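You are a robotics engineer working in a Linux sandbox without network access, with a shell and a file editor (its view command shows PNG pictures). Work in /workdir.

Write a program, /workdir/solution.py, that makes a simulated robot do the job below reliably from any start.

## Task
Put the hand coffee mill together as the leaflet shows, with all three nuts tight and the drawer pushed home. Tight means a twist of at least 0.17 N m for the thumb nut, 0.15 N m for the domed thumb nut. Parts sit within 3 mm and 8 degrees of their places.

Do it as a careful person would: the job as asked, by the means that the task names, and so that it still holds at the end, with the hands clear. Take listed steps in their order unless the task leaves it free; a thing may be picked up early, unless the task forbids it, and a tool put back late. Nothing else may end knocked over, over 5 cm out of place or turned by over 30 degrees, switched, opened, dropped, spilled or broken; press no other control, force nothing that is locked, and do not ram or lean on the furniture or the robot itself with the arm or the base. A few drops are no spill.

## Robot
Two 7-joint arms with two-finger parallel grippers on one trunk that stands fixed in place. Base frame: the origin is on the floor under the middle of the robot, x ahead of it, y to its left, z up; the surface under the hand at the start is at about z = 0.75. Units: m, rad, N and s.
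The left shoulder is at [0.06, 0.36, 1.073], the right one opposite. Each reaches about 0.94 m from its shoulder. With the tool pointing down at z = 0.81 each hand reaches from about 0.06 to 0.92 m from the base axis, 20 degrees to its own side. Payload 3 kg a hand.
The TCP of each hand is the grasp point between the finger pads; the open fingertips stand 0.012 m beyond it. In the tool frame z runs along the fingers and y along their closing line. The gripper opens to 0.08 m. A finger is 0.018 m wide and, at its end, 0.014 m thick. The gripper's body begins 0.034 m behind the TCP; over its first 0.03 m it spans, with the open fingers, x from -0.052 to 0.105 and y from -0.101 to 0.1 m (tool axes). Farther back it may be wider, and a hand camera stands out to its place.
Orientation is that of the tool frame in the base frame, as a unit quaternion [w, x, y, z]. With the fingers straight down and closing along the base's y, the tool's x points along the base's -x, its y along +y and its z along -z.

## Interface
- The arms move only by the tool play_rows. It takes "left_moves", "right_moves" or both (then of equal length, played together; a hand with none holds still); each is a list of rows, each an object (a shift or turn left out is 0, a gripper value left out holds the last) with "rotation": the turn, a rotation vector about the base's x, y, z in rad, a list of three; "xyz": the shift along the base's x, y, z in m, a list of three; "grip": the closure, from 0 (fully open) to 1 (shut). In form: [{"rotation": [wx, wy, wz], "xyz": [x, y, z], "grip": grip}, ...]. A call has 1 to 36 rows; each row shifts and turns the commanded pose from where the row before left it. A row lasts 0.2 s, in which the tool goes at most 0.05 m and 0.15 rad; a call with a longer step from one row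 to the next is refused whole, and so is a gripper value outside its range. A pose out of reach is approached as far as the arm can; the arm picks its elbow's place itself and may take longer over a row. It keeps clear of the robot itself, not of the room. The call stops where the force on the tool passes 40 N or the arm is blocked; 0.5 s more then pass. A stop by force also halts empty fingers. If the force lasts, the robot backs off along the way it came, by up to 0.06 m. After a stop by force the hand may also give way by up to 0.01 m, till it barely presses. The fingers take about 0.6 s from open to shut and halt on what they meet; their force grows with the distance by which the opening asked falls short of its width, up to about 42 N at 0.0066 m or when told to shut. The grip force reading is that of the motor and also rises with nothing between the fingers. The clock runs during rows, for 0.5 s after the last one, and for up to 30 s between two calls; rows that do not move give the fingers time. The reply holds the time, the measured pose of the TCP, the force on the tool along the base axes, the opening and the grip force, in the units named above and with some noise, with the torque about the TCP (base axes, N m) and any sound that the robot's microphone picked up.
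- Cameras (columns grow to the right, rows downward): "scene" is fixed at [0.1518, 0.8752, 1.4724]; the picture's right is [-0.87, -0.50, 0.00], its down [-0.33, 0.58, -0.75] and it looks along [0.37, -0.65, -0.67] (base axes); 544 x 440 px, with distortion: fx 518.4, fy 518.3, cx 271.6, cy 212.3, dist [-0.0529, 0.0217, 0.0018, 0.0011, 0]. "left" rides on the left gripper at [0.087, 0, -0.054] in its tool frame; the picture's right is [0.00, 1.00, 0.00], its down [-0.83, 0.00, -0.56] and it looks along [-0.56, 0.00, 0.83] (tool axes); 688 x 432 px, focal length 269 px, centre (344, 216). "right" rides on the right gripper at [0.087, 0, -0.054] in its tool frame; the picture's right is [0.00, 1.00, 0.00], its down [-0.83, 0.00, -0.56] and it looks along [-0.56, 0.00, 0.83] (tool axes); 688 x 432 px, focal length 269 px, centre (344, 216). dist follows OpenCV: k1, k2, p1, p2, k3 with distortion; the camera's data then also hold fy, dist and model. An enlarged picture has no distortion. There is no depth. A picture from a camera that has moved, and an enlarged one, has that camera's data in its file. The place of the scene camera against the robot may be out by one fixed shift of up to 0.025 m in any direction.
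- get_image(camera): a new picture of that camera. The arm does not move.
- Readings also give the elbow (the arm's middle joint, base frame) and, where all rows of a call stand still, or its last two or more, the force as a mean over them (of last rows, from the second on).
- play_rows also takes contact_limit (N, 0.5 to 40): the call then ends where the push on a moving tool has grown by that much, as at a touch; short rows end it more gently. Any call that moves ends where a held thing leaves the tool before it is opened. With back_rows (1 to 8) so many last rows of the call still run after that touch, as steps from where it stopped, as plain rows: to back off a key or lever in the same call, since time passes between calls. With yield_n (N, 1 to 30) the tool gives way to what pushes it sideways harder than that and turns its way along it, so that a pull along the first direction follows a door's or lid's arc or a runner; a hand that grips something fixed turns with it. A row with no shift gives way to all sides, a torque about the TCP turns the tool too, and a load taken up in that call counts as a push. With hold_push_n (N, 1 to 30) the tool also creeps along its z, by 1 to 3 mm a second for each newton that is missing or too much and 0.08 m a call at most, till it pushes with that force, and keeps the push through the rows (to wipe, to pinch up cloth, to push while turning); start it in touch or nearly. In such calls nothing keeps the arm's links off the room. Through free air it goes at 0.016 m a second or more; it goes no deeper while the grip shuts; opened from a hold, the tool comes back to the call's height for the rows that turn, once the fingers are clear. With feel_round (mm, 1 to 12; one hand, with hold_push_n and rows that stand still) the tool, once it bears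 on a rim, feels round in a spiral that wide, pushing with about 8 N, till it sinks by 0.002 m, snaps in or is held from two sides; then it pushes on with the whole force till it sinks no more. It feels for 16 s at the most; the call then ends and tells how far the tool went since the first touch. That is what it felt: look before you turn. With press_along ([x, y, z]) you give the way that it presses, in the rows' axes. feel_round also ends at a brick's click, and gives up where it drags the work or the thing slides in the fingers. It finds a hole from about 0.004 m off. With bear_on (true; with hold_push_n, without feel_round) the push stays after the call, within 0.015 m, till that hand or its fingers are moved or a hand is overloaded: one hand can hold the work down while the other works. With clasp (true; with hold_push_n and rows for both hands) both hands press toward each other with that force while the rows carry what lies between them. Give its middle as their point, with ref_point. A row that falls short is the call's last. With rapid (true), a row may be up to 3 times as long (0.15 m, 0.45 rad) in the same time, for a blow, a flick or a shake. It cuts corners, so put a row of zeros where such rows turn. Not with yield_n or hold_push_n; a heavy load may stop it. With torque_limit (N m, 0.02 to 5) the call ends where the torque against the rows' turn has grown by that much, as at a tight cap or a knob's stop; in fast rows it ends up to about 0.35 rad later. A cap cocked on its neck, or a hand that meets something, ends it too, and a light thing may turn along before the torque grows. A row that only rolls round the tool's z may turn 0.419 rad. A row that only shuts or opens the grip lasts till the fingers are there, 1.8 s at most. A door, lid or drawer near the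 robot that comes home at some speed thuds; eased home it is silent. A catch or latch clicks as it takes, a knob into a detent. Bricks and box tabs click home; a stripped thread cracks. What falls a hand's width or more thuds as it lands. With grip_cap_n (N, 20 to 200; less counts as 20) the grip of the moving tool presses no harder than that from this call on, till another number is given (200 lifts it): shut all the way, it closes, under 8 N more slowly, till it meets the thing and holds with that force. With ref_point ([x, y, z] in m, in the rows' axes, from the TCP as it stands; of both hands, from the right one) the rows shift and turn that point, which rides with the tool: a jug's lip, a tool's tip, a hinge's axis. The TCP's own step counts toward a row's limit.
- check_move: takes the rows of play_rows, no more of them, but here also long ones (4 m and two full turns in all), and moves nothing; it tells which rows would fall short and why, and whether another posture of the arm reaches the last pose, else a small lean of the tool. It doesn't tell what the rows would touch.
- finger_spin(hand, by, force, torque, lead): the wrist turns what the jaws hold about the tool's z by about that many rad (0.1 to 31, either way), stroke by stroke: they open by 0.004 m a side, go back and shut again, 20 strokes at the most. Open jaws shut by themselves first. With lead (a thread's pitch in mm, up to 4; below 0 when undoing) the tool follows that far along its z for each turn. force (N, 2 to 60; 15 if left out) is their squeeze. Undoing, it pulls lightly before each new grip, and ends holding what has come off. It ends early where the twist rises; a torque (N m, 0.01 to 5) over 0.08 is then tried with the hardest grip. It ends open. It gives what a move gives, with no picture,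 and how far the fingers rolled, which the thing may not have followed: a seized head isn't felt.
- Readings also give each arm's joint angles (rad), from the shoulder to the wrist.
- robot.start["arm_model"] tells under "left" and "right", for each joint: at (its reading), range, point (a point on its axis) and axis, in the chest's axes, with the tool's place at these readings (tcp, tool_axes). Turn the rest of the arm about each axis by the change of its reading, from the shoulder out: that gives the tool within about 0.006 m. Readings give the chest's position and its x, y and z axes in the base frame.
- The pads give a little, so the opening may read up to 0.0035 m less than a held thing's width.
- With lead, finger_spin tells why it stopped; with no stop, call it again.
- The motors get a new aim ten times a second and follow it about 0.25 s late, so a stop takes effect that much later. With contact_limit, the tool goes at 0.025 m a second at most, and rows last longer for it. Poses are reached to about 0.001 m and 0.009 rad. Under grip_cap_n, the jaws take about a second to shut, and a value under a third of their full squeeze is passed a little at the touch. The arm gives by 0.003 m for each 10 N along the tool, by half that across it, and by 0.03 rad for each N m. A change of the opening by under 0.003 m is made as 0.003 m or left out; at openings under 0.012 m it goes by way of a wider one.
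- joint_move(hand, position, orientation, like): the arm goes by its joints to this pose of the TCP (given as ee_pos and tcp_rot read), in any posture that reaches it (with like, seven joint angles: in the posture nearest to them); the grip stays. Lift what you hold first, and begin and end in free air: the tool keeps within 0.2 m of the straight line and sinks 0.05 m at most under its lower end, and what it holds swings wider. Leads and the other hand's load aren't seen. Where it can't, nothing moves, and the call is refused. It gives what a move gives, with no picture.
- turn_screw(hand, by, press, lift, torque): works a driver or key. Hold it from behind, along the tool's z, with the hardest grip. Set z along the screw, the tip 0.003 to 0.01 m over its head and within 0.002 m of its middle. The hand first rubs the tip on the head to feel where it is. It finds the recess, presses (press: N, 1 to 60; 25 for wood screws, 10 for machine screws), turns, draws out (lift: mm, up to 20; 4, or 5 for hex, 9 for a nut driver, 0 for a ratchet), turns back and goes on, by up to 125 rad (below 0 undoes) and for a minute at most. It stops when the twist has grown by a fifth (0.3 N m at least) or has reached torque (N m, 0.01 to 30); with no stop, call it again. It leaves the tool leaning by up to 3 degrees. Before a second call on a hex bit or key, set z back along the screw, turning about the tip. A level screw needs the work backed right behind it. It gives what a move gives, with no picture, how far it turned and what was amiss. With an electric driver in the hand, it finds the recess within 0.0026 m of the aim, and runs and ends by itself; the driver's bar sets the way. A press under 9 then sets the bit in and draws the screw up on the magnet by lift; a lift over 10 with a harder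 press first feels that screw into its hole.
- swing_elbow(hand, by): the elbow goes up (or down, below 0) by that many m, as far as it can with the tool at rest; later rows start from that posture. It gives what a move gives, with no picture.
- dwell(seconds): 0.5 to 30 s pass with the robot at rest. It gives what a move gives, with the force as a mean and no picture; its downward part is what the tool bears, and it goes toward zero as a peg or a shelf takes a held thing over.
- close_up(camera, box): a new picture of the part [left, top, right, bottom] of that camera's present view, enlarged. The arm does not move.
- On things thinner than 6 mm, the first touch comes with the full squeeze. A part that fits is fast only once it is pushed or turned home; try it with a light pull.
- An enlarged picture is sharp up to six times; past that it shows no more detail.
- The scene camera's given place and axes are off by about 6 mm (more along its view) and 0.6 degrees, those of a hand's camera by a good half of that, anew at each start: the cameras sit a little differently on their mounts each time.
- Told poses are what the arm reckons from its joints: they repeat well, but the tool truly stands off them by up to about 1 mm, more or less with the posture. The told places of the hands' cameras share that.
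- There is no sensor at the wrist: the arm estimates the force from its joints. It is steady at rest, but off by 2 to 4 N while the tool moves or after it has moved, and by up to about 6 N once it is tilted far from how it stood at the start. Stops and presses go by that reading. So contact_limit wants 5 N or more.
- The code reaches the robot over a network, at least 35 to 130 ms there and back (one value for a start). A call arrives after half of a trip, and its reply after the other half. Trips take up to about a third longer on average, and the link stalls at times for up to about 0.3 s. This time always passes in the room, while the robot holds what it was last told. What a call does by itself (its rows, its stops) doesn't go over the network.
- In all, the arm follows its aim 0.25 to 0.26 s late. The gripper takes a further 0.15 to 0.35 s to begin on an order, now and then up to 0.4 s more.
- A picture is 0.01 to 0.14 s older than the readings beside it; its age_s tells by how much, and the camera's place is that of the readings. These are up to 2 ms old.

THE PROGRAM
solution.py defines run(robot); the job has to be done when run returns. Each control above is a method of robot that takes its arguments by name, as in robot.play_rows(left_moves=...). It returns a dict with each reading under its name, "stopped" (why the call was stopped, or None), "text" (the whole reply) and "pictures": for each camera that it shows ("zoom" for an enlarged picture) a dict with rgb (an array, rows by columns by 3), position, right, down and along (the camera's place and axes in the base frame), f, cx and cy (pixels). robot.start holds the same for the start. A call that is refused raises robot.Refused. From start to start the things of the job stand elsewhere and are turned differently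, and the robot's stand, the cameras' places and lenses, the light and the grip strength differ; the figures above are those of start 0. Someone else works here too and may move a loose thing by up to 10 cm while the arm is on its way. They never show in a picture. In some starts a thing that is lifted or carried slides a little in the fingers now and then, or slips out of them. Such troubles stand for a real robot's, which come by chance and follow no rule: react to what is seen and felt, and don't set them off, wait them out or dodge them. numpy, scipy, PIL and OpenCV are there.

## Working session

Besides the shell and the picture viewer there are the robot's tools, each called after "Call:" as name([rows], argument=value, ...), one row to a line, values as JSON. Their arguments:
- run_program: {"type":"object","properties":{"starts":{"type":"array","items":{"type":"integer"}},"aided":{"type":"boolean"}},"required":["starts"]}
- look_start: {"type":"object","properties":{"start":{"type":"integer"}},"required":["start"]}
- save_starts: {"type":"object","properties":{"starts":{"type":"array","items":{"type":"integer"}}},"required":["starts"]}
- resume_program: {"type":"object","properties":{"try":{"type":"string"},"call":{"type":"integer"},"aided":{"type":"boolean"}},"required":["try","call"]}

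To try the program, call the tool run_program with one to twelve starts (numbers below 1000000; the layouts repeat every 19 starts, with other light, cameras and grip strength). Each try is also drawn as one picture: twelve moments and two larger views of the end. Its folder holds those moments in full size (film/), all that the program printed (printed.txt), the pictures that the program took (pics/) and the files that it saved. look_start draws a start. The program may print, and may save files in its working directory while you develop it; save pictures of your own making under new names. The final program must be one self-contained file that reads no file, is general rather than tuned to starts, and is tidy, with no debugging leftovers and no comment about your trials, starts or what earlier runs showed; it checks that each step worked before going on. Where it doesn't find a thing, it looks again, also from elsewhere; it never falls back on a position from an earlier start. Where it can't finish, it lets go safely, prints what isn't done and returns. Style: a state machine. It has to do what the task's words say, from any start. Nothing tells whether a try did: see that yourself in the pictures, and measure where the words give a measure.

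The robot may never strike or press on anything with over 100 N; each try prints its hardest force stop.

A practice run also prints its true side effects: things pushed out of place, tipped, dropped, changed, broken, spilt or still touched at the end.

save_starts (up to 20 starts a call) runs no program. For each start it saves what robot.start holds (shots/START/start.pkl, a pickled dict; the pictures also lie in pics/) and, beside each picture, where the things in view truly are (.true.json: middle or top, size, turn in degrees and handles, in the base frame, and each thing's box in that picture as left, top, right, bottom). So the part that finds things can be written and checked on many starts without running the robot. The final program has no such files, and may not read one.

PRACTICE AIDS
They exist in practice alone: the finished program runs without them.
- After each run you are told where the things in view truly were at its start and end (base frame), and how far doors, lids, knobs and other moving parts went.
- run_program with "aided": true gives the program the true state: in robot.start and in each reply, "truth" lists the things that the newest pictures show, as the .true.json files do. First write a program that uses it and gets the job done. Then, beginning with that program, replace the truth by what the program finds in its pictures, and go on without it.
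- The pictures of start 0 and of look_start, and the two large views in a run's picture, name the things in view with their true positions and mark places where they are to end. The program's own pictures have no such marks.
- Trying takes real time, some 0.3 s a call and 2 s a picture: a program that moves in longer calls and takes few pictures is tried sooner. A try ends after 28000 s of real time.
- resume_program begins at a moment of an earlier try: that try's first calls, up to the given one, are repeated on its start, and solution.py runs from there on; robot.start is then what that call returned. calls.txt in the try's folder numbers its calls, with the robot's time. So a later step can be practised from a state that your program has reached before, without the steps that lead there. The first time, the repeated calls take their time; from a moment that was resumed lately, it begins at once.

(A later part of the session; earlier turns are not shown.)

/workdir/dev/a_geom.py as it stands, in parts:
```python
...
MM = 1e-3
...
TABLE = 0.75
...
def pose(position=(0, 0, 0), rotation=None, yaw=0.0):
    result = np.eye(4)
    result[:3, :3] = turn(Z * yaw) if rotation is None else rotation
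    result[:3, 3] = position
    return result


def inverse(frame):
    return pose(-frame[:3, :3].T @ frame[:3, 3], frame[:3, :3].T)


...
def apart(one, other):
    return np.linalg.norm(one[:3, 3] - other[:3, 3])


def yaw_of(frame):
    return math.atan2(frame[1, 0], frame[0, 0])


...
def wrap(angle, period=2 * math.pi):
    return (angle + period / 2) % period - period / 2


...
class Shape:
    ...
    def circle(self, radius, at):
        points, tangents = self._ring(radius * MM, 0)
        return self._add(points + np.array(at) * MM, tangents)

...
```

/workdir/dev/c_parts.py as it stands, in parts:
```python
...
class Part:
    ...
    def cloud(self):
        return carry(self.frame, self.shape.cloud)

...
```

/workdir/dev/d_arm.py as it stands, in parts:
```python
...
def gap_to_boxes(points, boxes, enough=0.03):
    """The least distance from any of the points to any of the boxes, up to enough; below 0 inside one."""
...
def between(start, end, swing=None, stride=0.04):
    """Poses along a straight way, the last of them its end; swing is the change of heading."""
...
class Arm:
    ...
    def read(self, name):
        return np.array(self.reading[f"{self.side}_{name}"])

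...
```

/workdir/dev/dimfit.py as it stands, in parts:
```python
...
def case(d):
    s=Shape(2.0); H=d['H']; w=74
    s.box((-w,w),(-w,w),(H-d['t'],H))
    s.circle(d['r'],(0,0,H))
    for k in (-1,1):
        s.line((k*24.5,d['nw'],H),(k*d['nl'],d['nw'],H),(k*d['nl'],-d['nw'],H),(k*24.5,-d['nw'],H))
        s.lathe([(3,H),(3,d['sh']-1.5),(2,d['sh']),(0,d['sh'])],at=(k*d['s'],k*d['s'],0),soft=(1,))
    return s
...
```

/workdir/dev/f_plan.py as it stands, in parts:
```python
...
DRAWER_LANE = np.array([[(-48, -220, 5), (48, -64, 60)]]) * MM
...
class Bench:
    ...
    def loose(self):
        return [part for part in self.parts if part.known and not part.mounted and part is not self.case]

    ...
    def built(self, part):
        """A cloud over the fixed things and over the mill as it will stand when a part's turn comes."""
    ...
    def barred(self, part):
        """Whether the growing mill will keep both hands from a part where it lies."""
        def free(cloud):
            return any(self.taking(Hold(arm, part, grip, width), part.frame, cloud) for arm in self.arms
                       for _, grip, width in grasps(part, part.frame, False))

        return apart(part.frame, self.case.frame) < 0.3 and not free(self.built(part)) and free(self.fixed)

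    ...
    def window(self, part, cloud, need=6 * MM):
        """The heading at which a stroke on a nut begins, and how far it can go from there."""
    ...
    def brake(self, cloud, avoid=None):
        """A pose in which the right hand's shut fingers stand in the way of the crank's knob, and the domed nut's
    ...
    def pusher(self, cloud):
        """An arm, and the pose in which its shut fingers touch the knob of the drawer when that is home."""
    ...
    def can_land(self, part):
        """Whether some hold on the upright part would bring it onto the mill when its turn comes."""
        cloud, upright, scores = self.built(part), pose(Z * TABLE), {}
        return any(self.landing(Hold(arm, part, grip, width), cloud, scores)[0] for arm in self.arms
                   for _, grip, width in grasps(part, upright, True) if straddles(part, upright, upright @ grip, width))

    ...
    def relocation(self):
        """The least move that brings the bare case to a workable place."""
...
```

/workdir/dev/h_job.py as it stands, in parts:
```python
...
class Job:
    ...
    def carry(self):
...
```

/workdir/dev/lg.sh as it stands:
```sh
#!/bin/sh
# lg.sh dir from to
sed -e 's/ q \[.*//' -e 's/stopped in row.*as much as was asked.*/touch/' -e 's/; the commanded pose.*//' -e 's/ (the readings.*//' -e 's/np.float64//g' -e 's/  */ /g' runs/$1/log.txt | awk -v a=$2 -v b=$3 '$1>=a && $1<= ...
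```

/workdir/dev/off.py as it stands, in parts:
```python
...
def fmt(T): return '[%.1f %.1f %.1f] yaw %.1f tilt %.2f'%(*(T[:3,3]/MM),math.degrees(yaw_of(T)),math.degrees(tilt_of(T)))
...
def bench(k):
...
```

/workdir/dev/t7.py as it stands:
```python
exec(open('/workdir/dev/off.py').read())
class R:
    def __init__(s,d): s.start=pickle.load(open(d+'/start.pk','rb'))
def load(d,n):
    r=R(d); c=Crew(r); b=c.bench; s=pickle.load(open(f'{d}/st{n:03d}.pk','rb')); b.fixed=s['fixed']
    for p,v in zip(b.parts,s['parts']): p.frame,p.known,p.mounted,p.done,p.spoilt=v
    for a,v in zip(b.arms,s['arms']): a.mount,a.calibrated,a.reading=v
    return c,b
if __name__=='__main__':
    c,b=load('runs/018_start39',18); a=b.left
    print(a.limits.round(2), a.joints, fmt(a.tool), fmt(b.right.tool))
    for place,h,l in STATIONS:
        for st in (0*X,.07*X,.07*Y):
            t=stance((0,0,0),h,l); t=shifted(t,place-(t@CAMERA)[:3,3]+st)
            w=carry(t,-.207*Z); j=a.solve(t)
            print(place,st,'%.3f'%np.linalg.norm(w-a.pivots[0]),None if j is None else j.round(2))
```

```bash
cd /workdir; dev/lg.sh 022_start47 60 330 170
```

```text
 66.2 c46 calib left [ 7.1 -0.95 -0.91] [-0.0001 0.0003 -0.0018] met 0.65 [723.2 198.9 749.6] y179.6 t0.0
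 66.2 c46 orient [723.2 198.9 749.6] y179.6 t0.0 tops [0.65, 0.56] fronts [8, -36, -22, -12]
 66.2 c46 spot bottle 0.31 [558.9 -242.8 744.9] y3.5 t0.1 | 0.29 [718.9 -246.8 745.4] y-4.7 t0.0 | 0.28 [718.6 -247.4 745.2] y84.4 t0.0 | 0.22 [628.2 -166.8 745.9] y5.6 t
 66.2 c46 spot drawer 0.40 [446.6 -11.8 750.0] y-168.0 t0.0 | 0.22 [469.6 -118.2 750.9] y12.1 t0.1 | 0.08 [787.3 401.7 752.0] y91.5 t0.1 tint [[0.39, -0.55], [0.2, -0.14]
 66.2 c46 spot hopper 0.31 [735.4 599.6 750.2] y169.9 t0.0 | 0.06 [748.7 616.3 750.3] y166.8 t0.0 | 0.04 [726.1 619.6 750.7] y173.1 t0.1 tint [[0.43, -1.15], [0.53, -1.32
 66.2 c46 spot crank 0.48 [708.7 -33.4 749.9] y42.6 t0.1 | 0.19 [759.6 12.8 749.3] y-137.9 t0.0 | 0.15 [819.0 491.3 749.5] y-88.4 t0.1 tint [[0.01, 0.22], [-0.09, 0.2]]
 66.2 c46 spot ring burr 0.34 [582.0 101.6 749.5] y166.1 t0.0 | 0.27 [582.0 101.6 749.5] y6.6 t0.0 | 0.04 [530.1 260.7 749.3] y59.2 t0.0 tint [[-0.02, 0.11], [-0.05, 0.09
 66.2 c46 spot spindle 0.27 [480.2 363.1 748.7] y0.0 t0.0 | 0.27 [480.2 363.0 748.7] y0.0 t0.0 | 0.08 [817.3 240.6 750.2] y0.0 t0.1 tint [[0.01, -0.01], [0.06, -0.06]]
 66.2 c46 spot collar 0.42 [684.8 445.3 750.4] y0.0 t0.0 | 0.02 [730.3 605.6 749.4] y-0.0 t0.0 | 0.01 [838.9 447.9 752.0] y-0.0 t0.0 tint [[0.74, -0.22], [0.8, -0.23]]
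 66.2 c46 spot first thumb nut 0.49 [531.3 239.4 749.7] y0.0 t0.0 | 0.47 [600.2 -34.1 750.5] y0.0 t0.0 | 0.06 [734.6 605.1 750.4] y0.0 t0.0 tint [[0.21, -0.61], [0.14, -0
 66.2 c46 spot second thumb nut 0.47 [600.2 -34.1 750.5] y0.0 t0.0 | 0.06 [734.6 605.1 750.4] y0.0 t0.0 | 0.05 [718.8 399.8 747.7] y-0.0 t0.0 tint [[0.13, -0.46], [0.17, 
 66.2 c46 spot domed nut 0.32 [720.5 80.4 749.5] y0.0 t0.0 | 0.13 [977.7 463.6 750.3] y-0.0 t0.0 | 0.08 [718.3 400.1 749.5] y-0.0 t0.0 tint [[-0.03, 0.12], [-0.05, 0.09]]
 66.2 c46 PLAN case
 66.2 c46 move left case at [723.2 198.9 749.6] y179.6 t0.0 h3.1>2.9 lean 0.00>-0.00 to [453.2 138.9 749.6] y164.6 t0.0 cpu 3.6
 66.2 c46 GRASP case
 98.0 c48 fit d000 sight case met 0.83 d [1.1 0.2 0.4] [ 0.1 0.1 -0.1] [724.3 199.1 750.0] y179.5 t0.1
 100.5 c50 feel short -0.5 F [0.4, 0.6, 0.4] side [-0.3 0.5 -0.5]
 104.5 c54 grip 49.6
 105.2 c56 fit d001 sight case met 0.81 d [ 0.1 -0.1 -0.3] [ 0. -0.1 0.2] [724.0 200.5 753.5] y179.7 t0.9
 105.2 c56 CARRY case
 108.1 c57 call play_rows 2.9s stopped in row 10 (left hand): the held thing left the tool
 108.1 c57 SETBACK the part slipped out of the fingers
 108.1 c57 RECOVER case
 108.1 c57 PLAN case
 108.1 c57 FIND case
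 121.8 c63 call swing_elbow 1.3s None 
 134.1 c70 spot case 0.12 [513.6 147.8 751.2] y168.5 t0.0 | 0.09 [513.8 149.3 749.3] y79.2 t0.1 | 0.05 [541.3 419.4 749.8] y0.9 t0.1 tint [[0.39, -0.17], [0.31, -0.13]]
 134.1 c70 calib left [ 7.24 -0.81 1.28] [-0.0009 -0.0001 -0.0022] met 0.36 [514.3 147.7 750.0] y168.5 t0.0
 134.1 c70 orient [514.3 147.7 750.0] y-11.5 t0.0 tops [0.36, 0.35] fronts [-3, -18, -41, -20]
 157.2 c78 calib left [ 5.89 -0.54 2.01] [-0.0012 0.0031 -0.0017] met 0.30 [515.0 148.2 749.7] y-11.4 t0.0
 157.2 c78 orient [515.0 148.2 749.7] y-11.4 t0.0 tops [0.3, 0.29] fronts [-8, -37, -48, -19]
 157.2 c78 PLAN case
 157.2 c78 move left case at [515.0 148.2 749.7] y-11.4 t0.0 h-0.2>-0.2 lean 0.00>-0.00 to [455.0 118.2 749.7] y-11.4 t0.0 cpu 4.4
 157.2 c78 GRASP case
 168.3 c80 fit d002 sight case met 0.35 d [-1.5 -0. -0.1] [ 0. 0. -0.2] [513.6 148.2 749.7] y-11.6 t0.0
 168.3 c80 fit d003 sight case met 0.34 d [-1.8 -2.4 1. ] [ 0.1 -0.2 -0.2] [513.3 145.7 750.7] y-11.6 t0.2
 168.3 c80 PLAN case
 168.3 c80 FIND case
 190.2 c92 spot case 0.11 [514.1 147.1 749.9] y168.2 t0.1 | 0.10 [514.2 148.4 747.9] y78.8 t0.1 | 0.06 [612.6 419.2 749.9] y90.0 t0.1 tint [[0.39, -0.2], [0.35, -0.13]]
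 190.2 c92 calib left [4.87 1.01 2.93] [ 0.0006 0.006 -0.0047] met 0.37 [515.1 146.5 750.0] y168.6 t0.0
 190.2 c92 orient [515.1 146.5 750.0] y-11.4 t0.0 tops [0.37, 0.35] fronts [-14, -10, -16, -22]
 212.3 c100 calib left [ 4.55 -1.46 2.9 ] [-0.0052 0.0075 -0.0043] met 0.32 [515.1 147.3 750.0] y-11.2 t0.0
 212.3 c100 orient [515.1 147.3 750.0] y-11.2 t0.0 tops [0.32, 0.3] fronts [-17, -32, -30, -30]
 212.3 c100 PLAN case
 212.3 c100 move left case at [515.1 147.3 750.0] y-11.2 t0.0 h-0.2>-0.2 lean -0.00>-0.00 to [455.1 117.3 750.0] y-11.2 t0.0 cpu 5.6
 212.3 c100 GRASP case
 225.4 c102 fit d004 sight case met 0.30 d [-1.6 0.2 -0.2] [ 0. -0. -0.2] [513.4 147.5 749.9] y-11.3 t0.0
 225.4 c102 fit d005 sight case met 0.31 d [-1.4 -1.8 0.4] [ 0.1 -0.5 -0.2] [513.6 145.5 750.4] y-11.4 t0.5
 225.4 c102 PLAN case
 225.4 c102 FIND case
 231.9 c104 call joint_move 3.7s None 
 250.9 c116 spot case 0.12 [514.9 147.3 749.3] y168.7 t0.0 | 0.11 [515.1 148.0 749.3] y79.0 t0.0 | 0.04 [540.8 418.6 749.8] y-0.4 t0.0 tint [[0.4, -0.19], [0.32, -0.14]]
 250.9 c116 calib left [ 3.59 -0.06 2.4 ] [-0.0028 0.0086 -0.0033] met 0.38 [515.3 147.2 750.0] y168.8 t0.0
 250.9 c116 orient [515.3 147.2 750.0] y-11.2 t0.0 tops [0.38, 0.36] fronts [-8, -21, -23, -12]
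 273.4 c124 calib left [ 4.87 -1.15 3.84] [-0.0054 0.0059 -0.0033] met 0.32 [515.3 147.7 750.0] y-11.2 t0.0
 273.4 c124 orient [515.3 147.7 750.0] y-11.2 t0.0 tops [0.32, 0.3] fronts [-13, -46, -20, -17]
 273.4 c124 PLAN case
 273.4 c124 move left case at [515.3 147.7 750.0] y-11.2 t0.0 h-0.2>-0.2 lean 0.00>0.00 to [455.3 117.7 750.0] y-11.2 t0.0 cpu 5.8
 273.4 c124 GRASP case
 286.0 c126 fit d006 sight case met 0.31 d [-1. 0.5 -0.1] [-0. -0. -0.2] [514.3 148.1 749.8] y-11.4 t0.0
 286.0 c126 fit d007 sight case met 0.32 d [-1.8 -2.5 2.7] [-0.2 -0. -0.2] [513.5 145.2 752.6] y-11.5 t0.2
 286.0 c126 PLAN case
 286.0 c126 FIND case
 307.1 c138 spot case 0.12 [515.3 147.0 749.2] y78.9 t0.0 | 0.05 [674.5 419.3 751.2] y90.6 t0.1 | 0.04 [543.1 419.5 748.2] y-0.6 t0.1 tint [[0.39, -0.22], [0.32, -0.09]]
 307.1 c138 calib left [ 4.58 -1.03 2.64] [-0.0051 0.0071 -0.0041] met 0.35 [515.2 147.1 750.0] y78.9 t0.0
 307.1 c138 orient [515.2 147.1 750.0] y-11.1 t0.0 tops [0.37, 0.35] fronts [-4, -19, -38, -20]
 328.9 c146 calib left [ 5.5 -1.25 2.74] [-0.0059 0.0057 -0.0045] met 0.32 [515.5 147.5 750.2] y-11.3 t0.0
 328.9 c146 orient [515.5 147.5 750.2] y-11.3 t0.0 tops [0.32, 0.3] fronts [-8, -33, -34, -27]
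 328.9 c146 PLAN case
 328.9 c146 move left case at [515.5 147.5 750.2] y-11.3 t0.0 h-0.2>-0.2 lean -0.00>-0.00 to [455.5 117.5 750.2] y-11.3 t0.0 cpu 5.8
 328.9 c146 GRASP case
```

View /workdir/runs/022_start47/film.png

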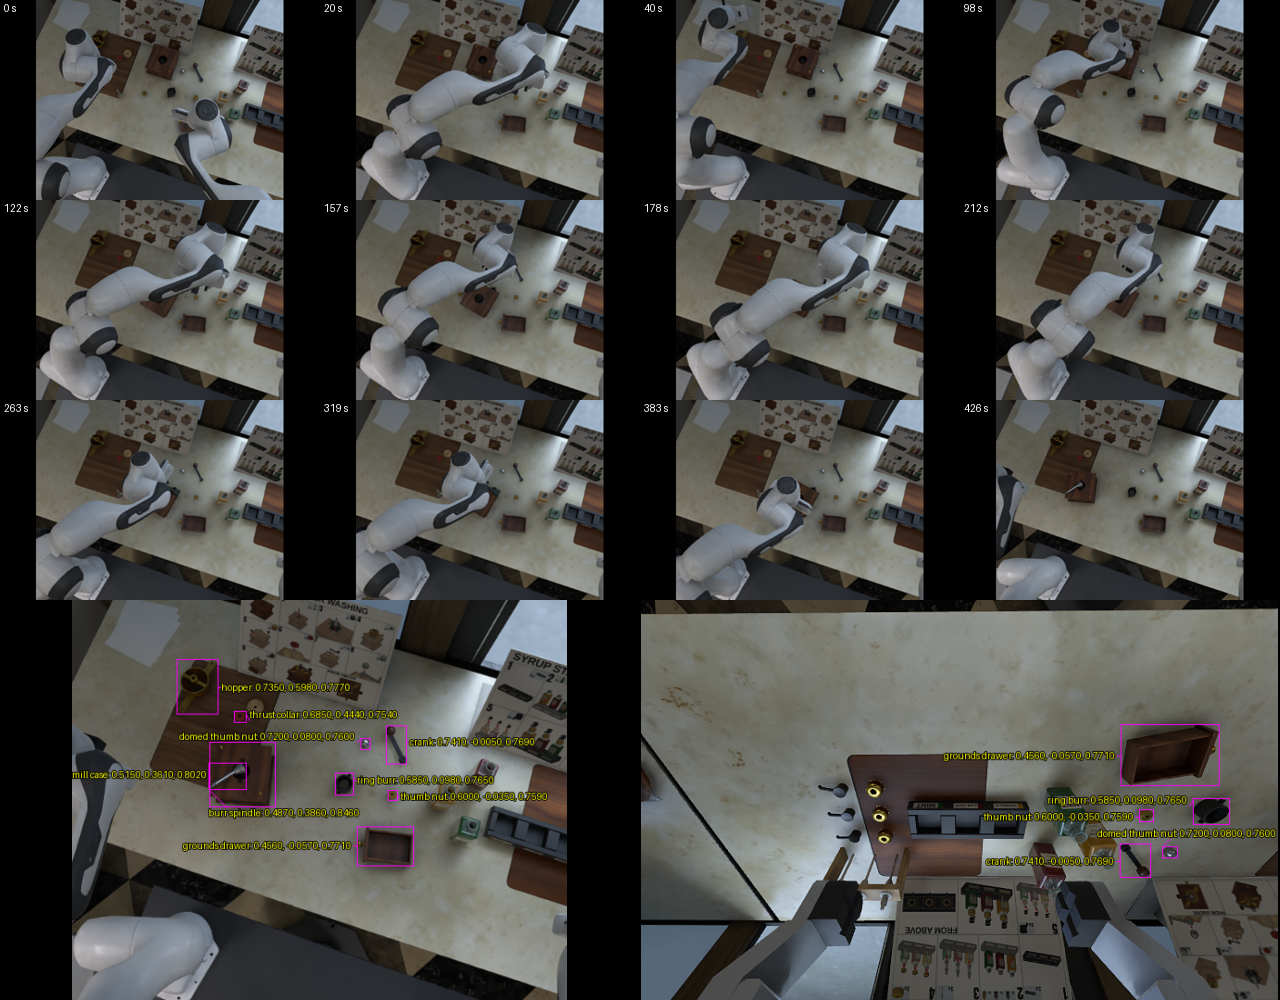

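```bash
cd /workdir; dev/lg.sh 022_start47 330 430 130 | grep -v "spot\|calib\|orient" | head -50; cat > dev/t16.py <<'E'
exec(open('/workdir/dev/off.py').read())
def why(b):
    f=b.case.frame; o=[]
    if gap_to_boxes(carry(inverse(f), b.fixed), DRAWER_LANE) < 8 * MM: o.append('lane')
    w=[b.window(n,b.built(n))[1] for n in b.nuts]
    if min(w)<=.85: o.append('win%.1f/%.1f'%tuple(w))
    if not b.pusher(b.built(b.drawer)): o.append('push')
    if not b.brake(b.built(b.crank)): o.append('brake')
    o+=['land '+p.name for p in (b.drawer,b.ring,b.hopper) if not b.can_land(p)]
    o+=['bar '+p.name for p in b.loose() if b.barred(p)]
    return o
for k in map(int,sys.argv[1:]):
    b=bench(k); t0=time.time(); w=why(b); s=''
    if w:
        m=b.relocation()
        if m:
            cl=b.cloud(b.case); g=min(gap_to_boxes(carry(inverse(p),cl),np.array([[(-74,-74,-50),(74,74,300)]])*MM) for p in between(b.case.frame,m.goal,wrap(yaw_of(m.goal)-yaw_of(b.case.frame)),.01))
            s='-> %.0f mm %.0f deg, path gap %.0f'%(apart(m.goal,b.case.frame)/MM,math.degrees(wrap(yaw_of(m.goal)-yaw_of(b.case.frame))),g/MM)
        else: s='NONE'
    print(k,fmt(b.case.frame)[:-10],w,s,'%.0fs'%(time.time()-t0),flush=True)
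E
(OMP_NUM_THREADS=1 python3 dev/t16.py 0 1 2 3 4 5 6 7 8 9 > /tmp/a.txt &  OMP_NUM_THREADS=1 python3 dev/t16.py 10 11 12 13 14 15 16 17 18 > /tmp/b.txt; wait); cat /tmp/a.txt /tmp/b.txt
```

```text
 342.7 c148 call swing_elbow 1.2s None 
 342.7 c149 fit d008 sight case met 0.32 d [-1.8 0.6 0. ] [ 0. -0.1 -0.1] [513.6 148.1 750.2] y-11.4 t0.1
 342.7 c149 fit d009 sight case met 0.31 d [-2.1 -1.1 2.2] [ 0.2 -0.3 -0.1] [513.3 146.4 752.4] y-11.3 t0.3
 342.7 c149 PLAN case
 342.7 c149 FIND case
 348.6 c151 call joint_move 3.3s None 
 389.5 c171 PLAN case
 389.5 c171 PLAN case
 389.5 c171 move left spindle at [480.2 363.1 748.7] y0.0 t0.0 h-0.3>-0.5 lean 0.00>-0.00 fit cpu 2.7
 389.5 c171 GRASP spindle
 398.7 c173 fit d010 sight spindle met 0.50 d [ 1.6 -2.3 -1. ] [ 0.1 -0. 0. ] [481.8 360.8 747.6] y0.0 t0.2
 401.1 c175 feel short -0.0 F [1.6, 1.9, 1.1] side [ 0. 0.1 -0. ]
 403.0 c177 grip 9.9
 403.9 c179 fit d011 sight spindle met 0.75 d [ 1.9 -1.3 -4.2] [ 0.4 -0.3 -0. ] [483.2 359.7 762.6] y0.0 t0.6
 403.9 c179 CARRY spindle
 407.0 c180 SEAT spindle
 407.0 c181 fit d012 sight spindle met 0.72 d [-0.5 0.5 -0. ] [-0.1 -0. -0. ] rel [0.3 -0.0 109.9] y-0.1 t0.3
 407.0 c182 fit d013 sight_case case met 0.34 d [-1.6 -1.4 -0. ] [ 0. -0.1 0.1] [514.2 146.0 749.8] y-11.1 t0.1
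 407.0 c182 fit d014 sight_case case met 0.34 d [-1.6 -1.5 0.1] [ 0. -0.1 0.1] [514.2 145.8 749.9] y-11.1 t0.1
 407.0 c182 SETBACK the case is not where it was seen
 407.0 c182 RECOVER spindle
 408.1 c183 CARRY spindle
 409.6 c184 call play_rows 1.5s stopped in row 5 (left hand): the force on the tool passed its limit at 40 N
 409.6 c184 SETBACK the left arm was stopped: stopped in row 5 (left hand): the force on the tool passed its limit at 40 N
 409.6 c184 RECOVER spindle
 409.6 c184 CARRY spindle
 410.7 c185 call play_rows 1.1s stopped in row 2 (left hand): the force on the tool passed its limit at 40 N
 410.7 c185 SETBACK the left arm was stopped: stopped in row 2 (left hand): the force on the tool passed its limit at 40 N
 410.7 c185 RECOVER spindle
 410.7 c185 CARRY spindle
 411.9 c186 call play_rows 1.2s stopped in row 3 (left hand): the force on the tool passed its limit at 68 N
 411.9 c186 SETBACK the left arm was stopped: stopped in row 3 (left hand): the force on the tool passed its limit at 68 N
 411.9 c186 RECOVER spindle
 411.9 c186 CARRY spindle
 413.1 c187 call play_rows 1.2s stopped in row 3 (left hand): the force on the tool passed its limit at 46 N
 413.1 c187 SETBACK the left arm was stopped: stopped in row 3 (left hand): the force on the tool passed its limit at 46 N
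 413.1 c187 RECOVER spindle
 413.1 c187 CARRY spindle
 414.2 c188 call play_rows 1.1s stopped in row 3 (left hand): the force on the tool passed its limit at 67 N
 414.2 c188 SETBACK the left arm was stopped: stopped in row 3 (left hand): the force on the tool passed its limit at 67 N
 414.2 c188 RECOVER spindle
 414.2 c188 CARRY spindle
 415.4 c189 call play_rows 1.2s stopped in row 3 (left hand): the force on the tool passed its limit at 44 N
 415.4 c189 SETBACK the left arm was stopped: stopped in row 3 (left hand): the force on the tool passed its limit at 44 N
 415.4 c189 RECOVER spindle
 415.4 c189 CARRY spindle
 416.8 c190 call play_rows 1.4s stopped in row 4 (left hand): the force on the tool passed its limit at 40 N
 416.8 c190 SETBACK the left arm was stopped: stopped in row 4 (left hand): the force on the tool passed its limit at 40 N
 416.8 c190 RECOVER spindle
 416.8 c190 CARRY spindle
0 [622.0 269.0 750.0] yaw -2.0 ['bar domed nut'] -> 30 mm 15 deg, path gap 29 15s
1 [762.0 296.0 750.0] yaw -173.0 ['lane'] -> 30 mm 15 deg, path gap 30 3s
2 [657.0 207.0 750.0] yaw -170.0 []  1s
3 [664.0 262.0 750.0] yaw -85.0 ['win0.6/1.8'] -> 30 mm 15 deg, path gap 16 7s
4 [695.0 293.0 750.0] yaw 57.0 ['lane', 'win1.8/0.7', 'push', 'land drawer'] -> 0 mm -75 deg, path gap -4 4s
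5 [617.0 328.0 750.0] yaw 152.0 ['lane', 'push'] -> 30 mm 30 deg, path gap 30 3s
6 [637.0 263.0 750.0] yaw 174.0 ['lane'] -> 0 mm 15 deg, path gap 30 4s
7 [664.0 305.0 750.0] yaw -91.0 ['win0.4/1.6', 'bar domed nut'] NONE 29s
8 [653.0 280.0 750.0] yaw -175.0 ['lane'] -> 42 mm 15 deg, path gap 23 5s
9 [723.0 198.0 750.0] yaw 180.0 ['lane', 'win1.6/0.4', 'bar domed nut'] -> 42 mm 30 deg, path gap 19 8s
10 [477.0 320.0 750.0] yaw 66.0 ['win1.8/0.4'] -> 0 mm -30 deg, path gap 30 4s
11 [501.0 200.0 750.0] yaw -36.0 []  1s
12 [674.0 265.0 750.0] yaw -91.0 ['win0.4/1.6', 'bar domed nut'] -> 30 mm 75 deg, path gap 15 9s
13 [662.0 209.0 750.0] yaw -88.0 ['win0.7/1.8'] -> 0 mm 15 deg, path gap 30 3s
14 [663.0 360.0 750.0] yaw -90.0 ['win0.4/1.8', 'push'] -> 0 mm 60 deg, path gap 17 14s
15 [500.0 75.0 750.0] yaw 10.0 ['land drawer'] -> 0 mm -30 deg, path gap 30 5s
16 [653.0 303.0 750.0] yaw 76.0 ['lane', 'win1.8/0.4', 'push', 'land drawer'] -> 30 mm -75 deg, path gap 18 6s
17 [660.0 402.0 750.0] yaw -85.0 ['win0.4/1.8', 'push'] -> 42 mm 30 deg, path gap 9 4s
18 [696.0 193.0 750.0] yaw 180.0 ['lane'] -> 0 mm 15 deg, path gap 30 6s
```

```bash
cd /workdir; cat > dev/t17.py <<'E'
__name__='x'
exec(open('/workdir/dev/t7.py').read())
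exec(open('/workdir/dev/t16.py').read().split('\n',1)[1].split('for k in map')[0])
def plot(b,name,extra=()):
    im=np.full((900,1100,3),255,np.uint8)
    def px(p): return np.stack([(0.85-p[:,1])*800,(1.15-p[:,0])*800],1).astype(int)
    f=b.fixed[np.argsort(b.fixed[:,2])]
    for (u,v),z in zip(px(f),f[:,2]): c=int(np.clip((z-TABLE)/.3,0,1)*255); cv2.circle(im,(int(u),int(v)),2,(255-c,128,c),-1)
    for p in b.parts:
        if p.frame is not None:
            for u,v in px(p.cloud): cv2.circle(im,(int(u),int(v)),1,(0,0,0),-1)
    for e in extra:
        for u,v in px(e): cv2.circle(im,(int(u),int(v)),1,(0,160,0),-1)
    cv2.imwrite(name,im[100:750,50:1050])
if len(sys.argv)>1:
  c,b=load('runs/'+sys.argv[1],int(sys.argv[2])); f=b.case.frame.copy(); plot(b,'/tmp/m.png')
  for dx,dy,sw in ((0,0,0),(-.03,.03,30),(-.03,.03,15),(-.03,.06,30),(-.06,.06,30),(-.06,.09,30),(-.06,.06,15),(-.09,.06,30),(-.09,.09,15)):
    b.case.frame=pose(f[:3,3]+(dx,dy,0),yaw=yaw_of(f)+math.radians(sw)); print(dx,dy,sw,why(b))
E
OMP_NUM_THREADS=1 python3 dev/t17.py 022_start47 46
```

```text
0 0 0 ['lane', 'win1.6/0.7', 'push', 'bar domed nut']
-0.03 0.03 30 []
-0.03 0.03 15 ['lane']
-0.03 0.06 30 []
-0.06 0.06 30 []
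-0.06 0.09 30 []
-0.06 0.06 15 []
-0.09 0.06 30 []
-0.09 0.09 15 []
```

View /tmp/m.png

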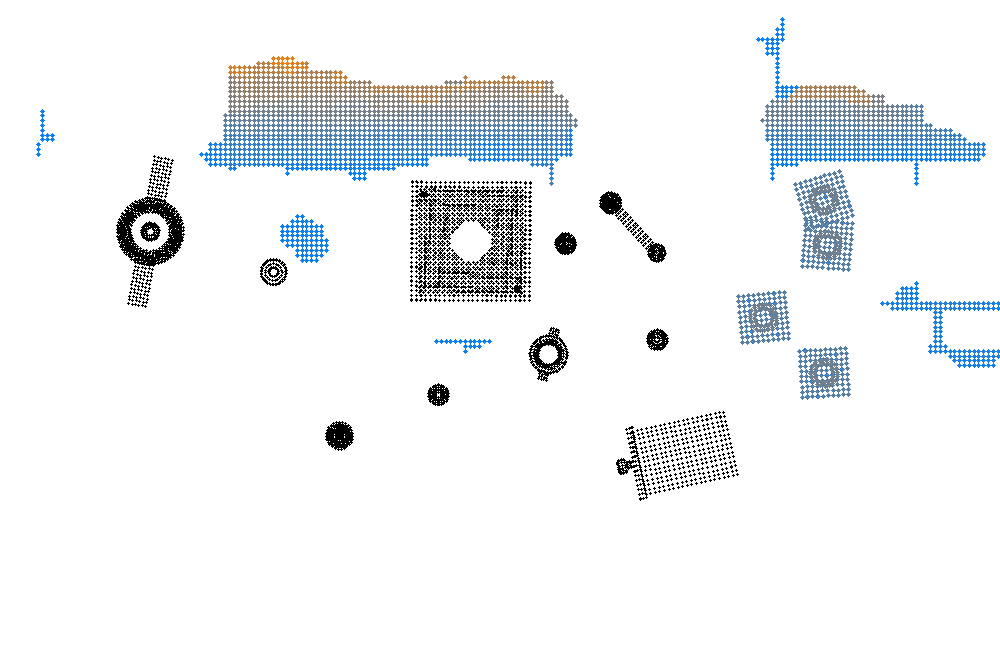

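```bash
cd /workdir; grep -n "move left case\|TIGHTEN\|finger_spin\|move right\|calib right" runs/022_start45/log.txt | cut -c1-140 | head; dev/lg.sh 022_start45 760 900 | tail -42 | head -32; ls runs/022_start45 | grep "^st"
```

```text
114: 250.1 c178 TIGHTEN first thumb nut
144: 481.4 c265    call finger_spin 13.3s the twist at the wrist rose to the torque asked for 0.157 q [-0.31, 0.72, 0.56, 1.7, -0.49, 0.85, 
171: 544.4 c299 TIGHTEN second thumb nut
193: 688.6 c362    call finger_spin 14.1s the twist at the wrist rose to the torque asked for 0.471 q [0.0, 0.34, -0.0, 2.23, -0.0, 0.58, -0
196: 713.5 c373    call finger_spin 7.0s None 0.698 q [-0.06, 0.33, 0.06, 2.24, -0.04, 0.58, -0.67]
199: 744.2 c384    call finger_spin 12.7s the twist at the wrist rose to the torque asked for 0.017 q [0.03, 0.33, -0.03, 2.23, 0.02, 0.58, 
289: 864.1 c506 TIGHTEN domed nut
294: 875.7 c509 TIGHTEN domed nut
299: 877.4 c511 TIGHTEN domed nut
304: 879.1 c513 TIGHTEN domed nut
 856.5 c495 fit d135 sight domed met 0.78 d [0.2 0.8 0.4] [-0.3 0.2 -0. ] rel [2.0 1.4 175.9] y90.1 t0.8
 856.5 c496 fit d136 sight_case case met 0.85 d [-0.3 -0.2 -0.1] [-0. -0. 0.] [665.6 301.0 749.6] y-90.2 t0.0
 856.5 c497 square d137 [(0.8), (0.8), (0.8), (0.8)] [1.5 1.1 154.7] y15.8 t0.0
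 861.0 c501 feel short 1.9 F [1.4, -0.1, 2.1] side [-0.1 0.3 1.9]
 862.0 c502 grip 33.8
 864.1 c504 CHECK domed nut
 864.1 c505 fit d138 sight_case case met 0.92 d [ 0.3 0.1 -0.1] [-0. -0. 0.1] [665.9 301.1 749.5] y-90.1 t0.0
 864.1 c506 fit d139 sight domed met 0.79 d [-0.4 -0.5 0.3] [ 0.3 -0.3 -0. ] rel [1.9 -0.2 166.2] y90.1 t0.5
 864.1 c506 PLAN domed nut
 864.1 c506 TIGHTEN domed nut
 875.7 c509 call joint_move 3.5s None 
 875.7 c509 SETBACK the right arm finds no way
 875.7 c509 RECOVER domed nut
 875.7 c509 PLAN domed nut
 875.7 c509 TIGHTEN domed nut
 877.4 c511 call joint_move 0.8s None 
 877.4 c511 SETBACK the right arm finds no way
 877.4 c511 RECOVER domed nut
 877.4 c511 PLAN domed nut
 877.4 c511 TIGHTEN domed nut
 879.1 c513 call joint_move 0.8s None 
 879.1 c513 SETBACK the right arm finds no way
 879.1 c513 RECOVER domed nut
 879.1 c513 PLAN domed nut
 879.1 c513 TIGHTEN domed nut
 880.8 c515 call joint_move 0.8s None 
 880.8 c515 SETBACK the right arm finds no way
 880.8 c515 RECOVER domed nut
 880.8 c515 PLAN domed nut
 880.8 c515 TIGHTEN domed nut
 882.5 c517 call joint_move 0.8s None 
 882.5 c517 SETBACK the right arm finds no way
st047.pk
st066.pk
st094.pk
st121.pk
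st157.pk
st178.pk
st267.pk
st269.pk
st277.pk
st299.pk
st386.pk
st407.pk
st426.pk
st459.pk
st506.pk
st509.pk
st511.pk
st513.pk
st515.pk
st517.pk
st519.pk
start.pk
```

```bash
cd /workdir && ls dev runs | head -100 && wc -l dev/*.py solution.py && cat dev/build.sh
```

```text
dev:
a_geom.py
b_fit.py
build.sh
c_parts.py
d_arm.py
dim2.py
dim3.py
dimfit.py
e_find.py
f_plan.py
g_crew.py
h_job.py
lay.py
lg.sh
lib0.py
mock.py
mont.py
mosaic.py
mount0.npy
off.py
rect.py
sv.py
t1.py
t10.py
t11.py
t12.py
t13.py
t14.py
t15.py
t16.py
t17.py
t2.py
t3.py
t4.py
t5.py
t6.py
t7.py
t8.py
t9.py
tv.py
x1.py
x2.py
x3.py
x4.py
x5.py
z_debug.py

runs:
002_start0
003_start0
004_start0
005_start0
006_start0
007_start0
008_start0
009_start0
010_start0
011_start0
012_start0
013_start19
014_start19
015_start20
015_start21
015_start22
015_start23
016_start24
016_start25
016_start26
016_start27
016_start28
016_start29
016_start30
016_start31
017_start32
017_start33
017_start34
017_start35
017_start36
017_start37
017_start38
018_start39
019_start39
019_start40
019_start41
019_start42
020_start39
020_start40
020_start41
020_start42
020_start43
020_start44
021_start39
022_start45
022_start46
022_start47
022_start48
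   220 dev/a_geom.py
   178 dev/b_fit.py
   182 dev/c_parts.py
   301 dev/d_arm.py
    92 dev/dim2.py
    36 dev/dim3.py
    75 dev/dimfit.py
   158 dev/e_find.py
   424 dev/f_plan.py
   323 dev/g_crew.py
   362 dev/h_job.py
    30 dev/lay.py
    50 dev/lib0.py
    84 dev/mock.py
    13 dev/mont.py
    14 dev/mosaic.py
    26 dev/off.py
    40 dev/rect.py
     8 dev/sv.py
    17 dev/t1.py
     8 dev/t10.py
     6 dev/t11.py
     9 dev/t12.py
     8 dev/t13.py
    18 dev/t14.py
    19 dev/t15.py
    20 dev/t16.py
    18 dev/t17.py
    23 dev/t2.py
    26 dev/t3.py
    22 dev/t4.py
    16 dev/t5.py
    30 dev/t6.py
    16 dev/t7.py
     7 dev/t8.py
    27 dev/t9.py
    16 dev/tv.py
   105 dev/x1.py
    23 dev/x2.py
    47 dev/x3.py
    16 dev/x4.py
    16 dev/x5.py
    96 dev/z_debug.py
  2244 solution.py
  5469 total
#!/bin/sh
cd /workdir/dev && cat a_geom.py b_fit.py e_find.py c_parts.py d_arm.py f_plan.py g_crew.py h_job.py $1 > ../solution.py && python3 -m py_compile ../solution.py && rm -rf ../__pycache__
```

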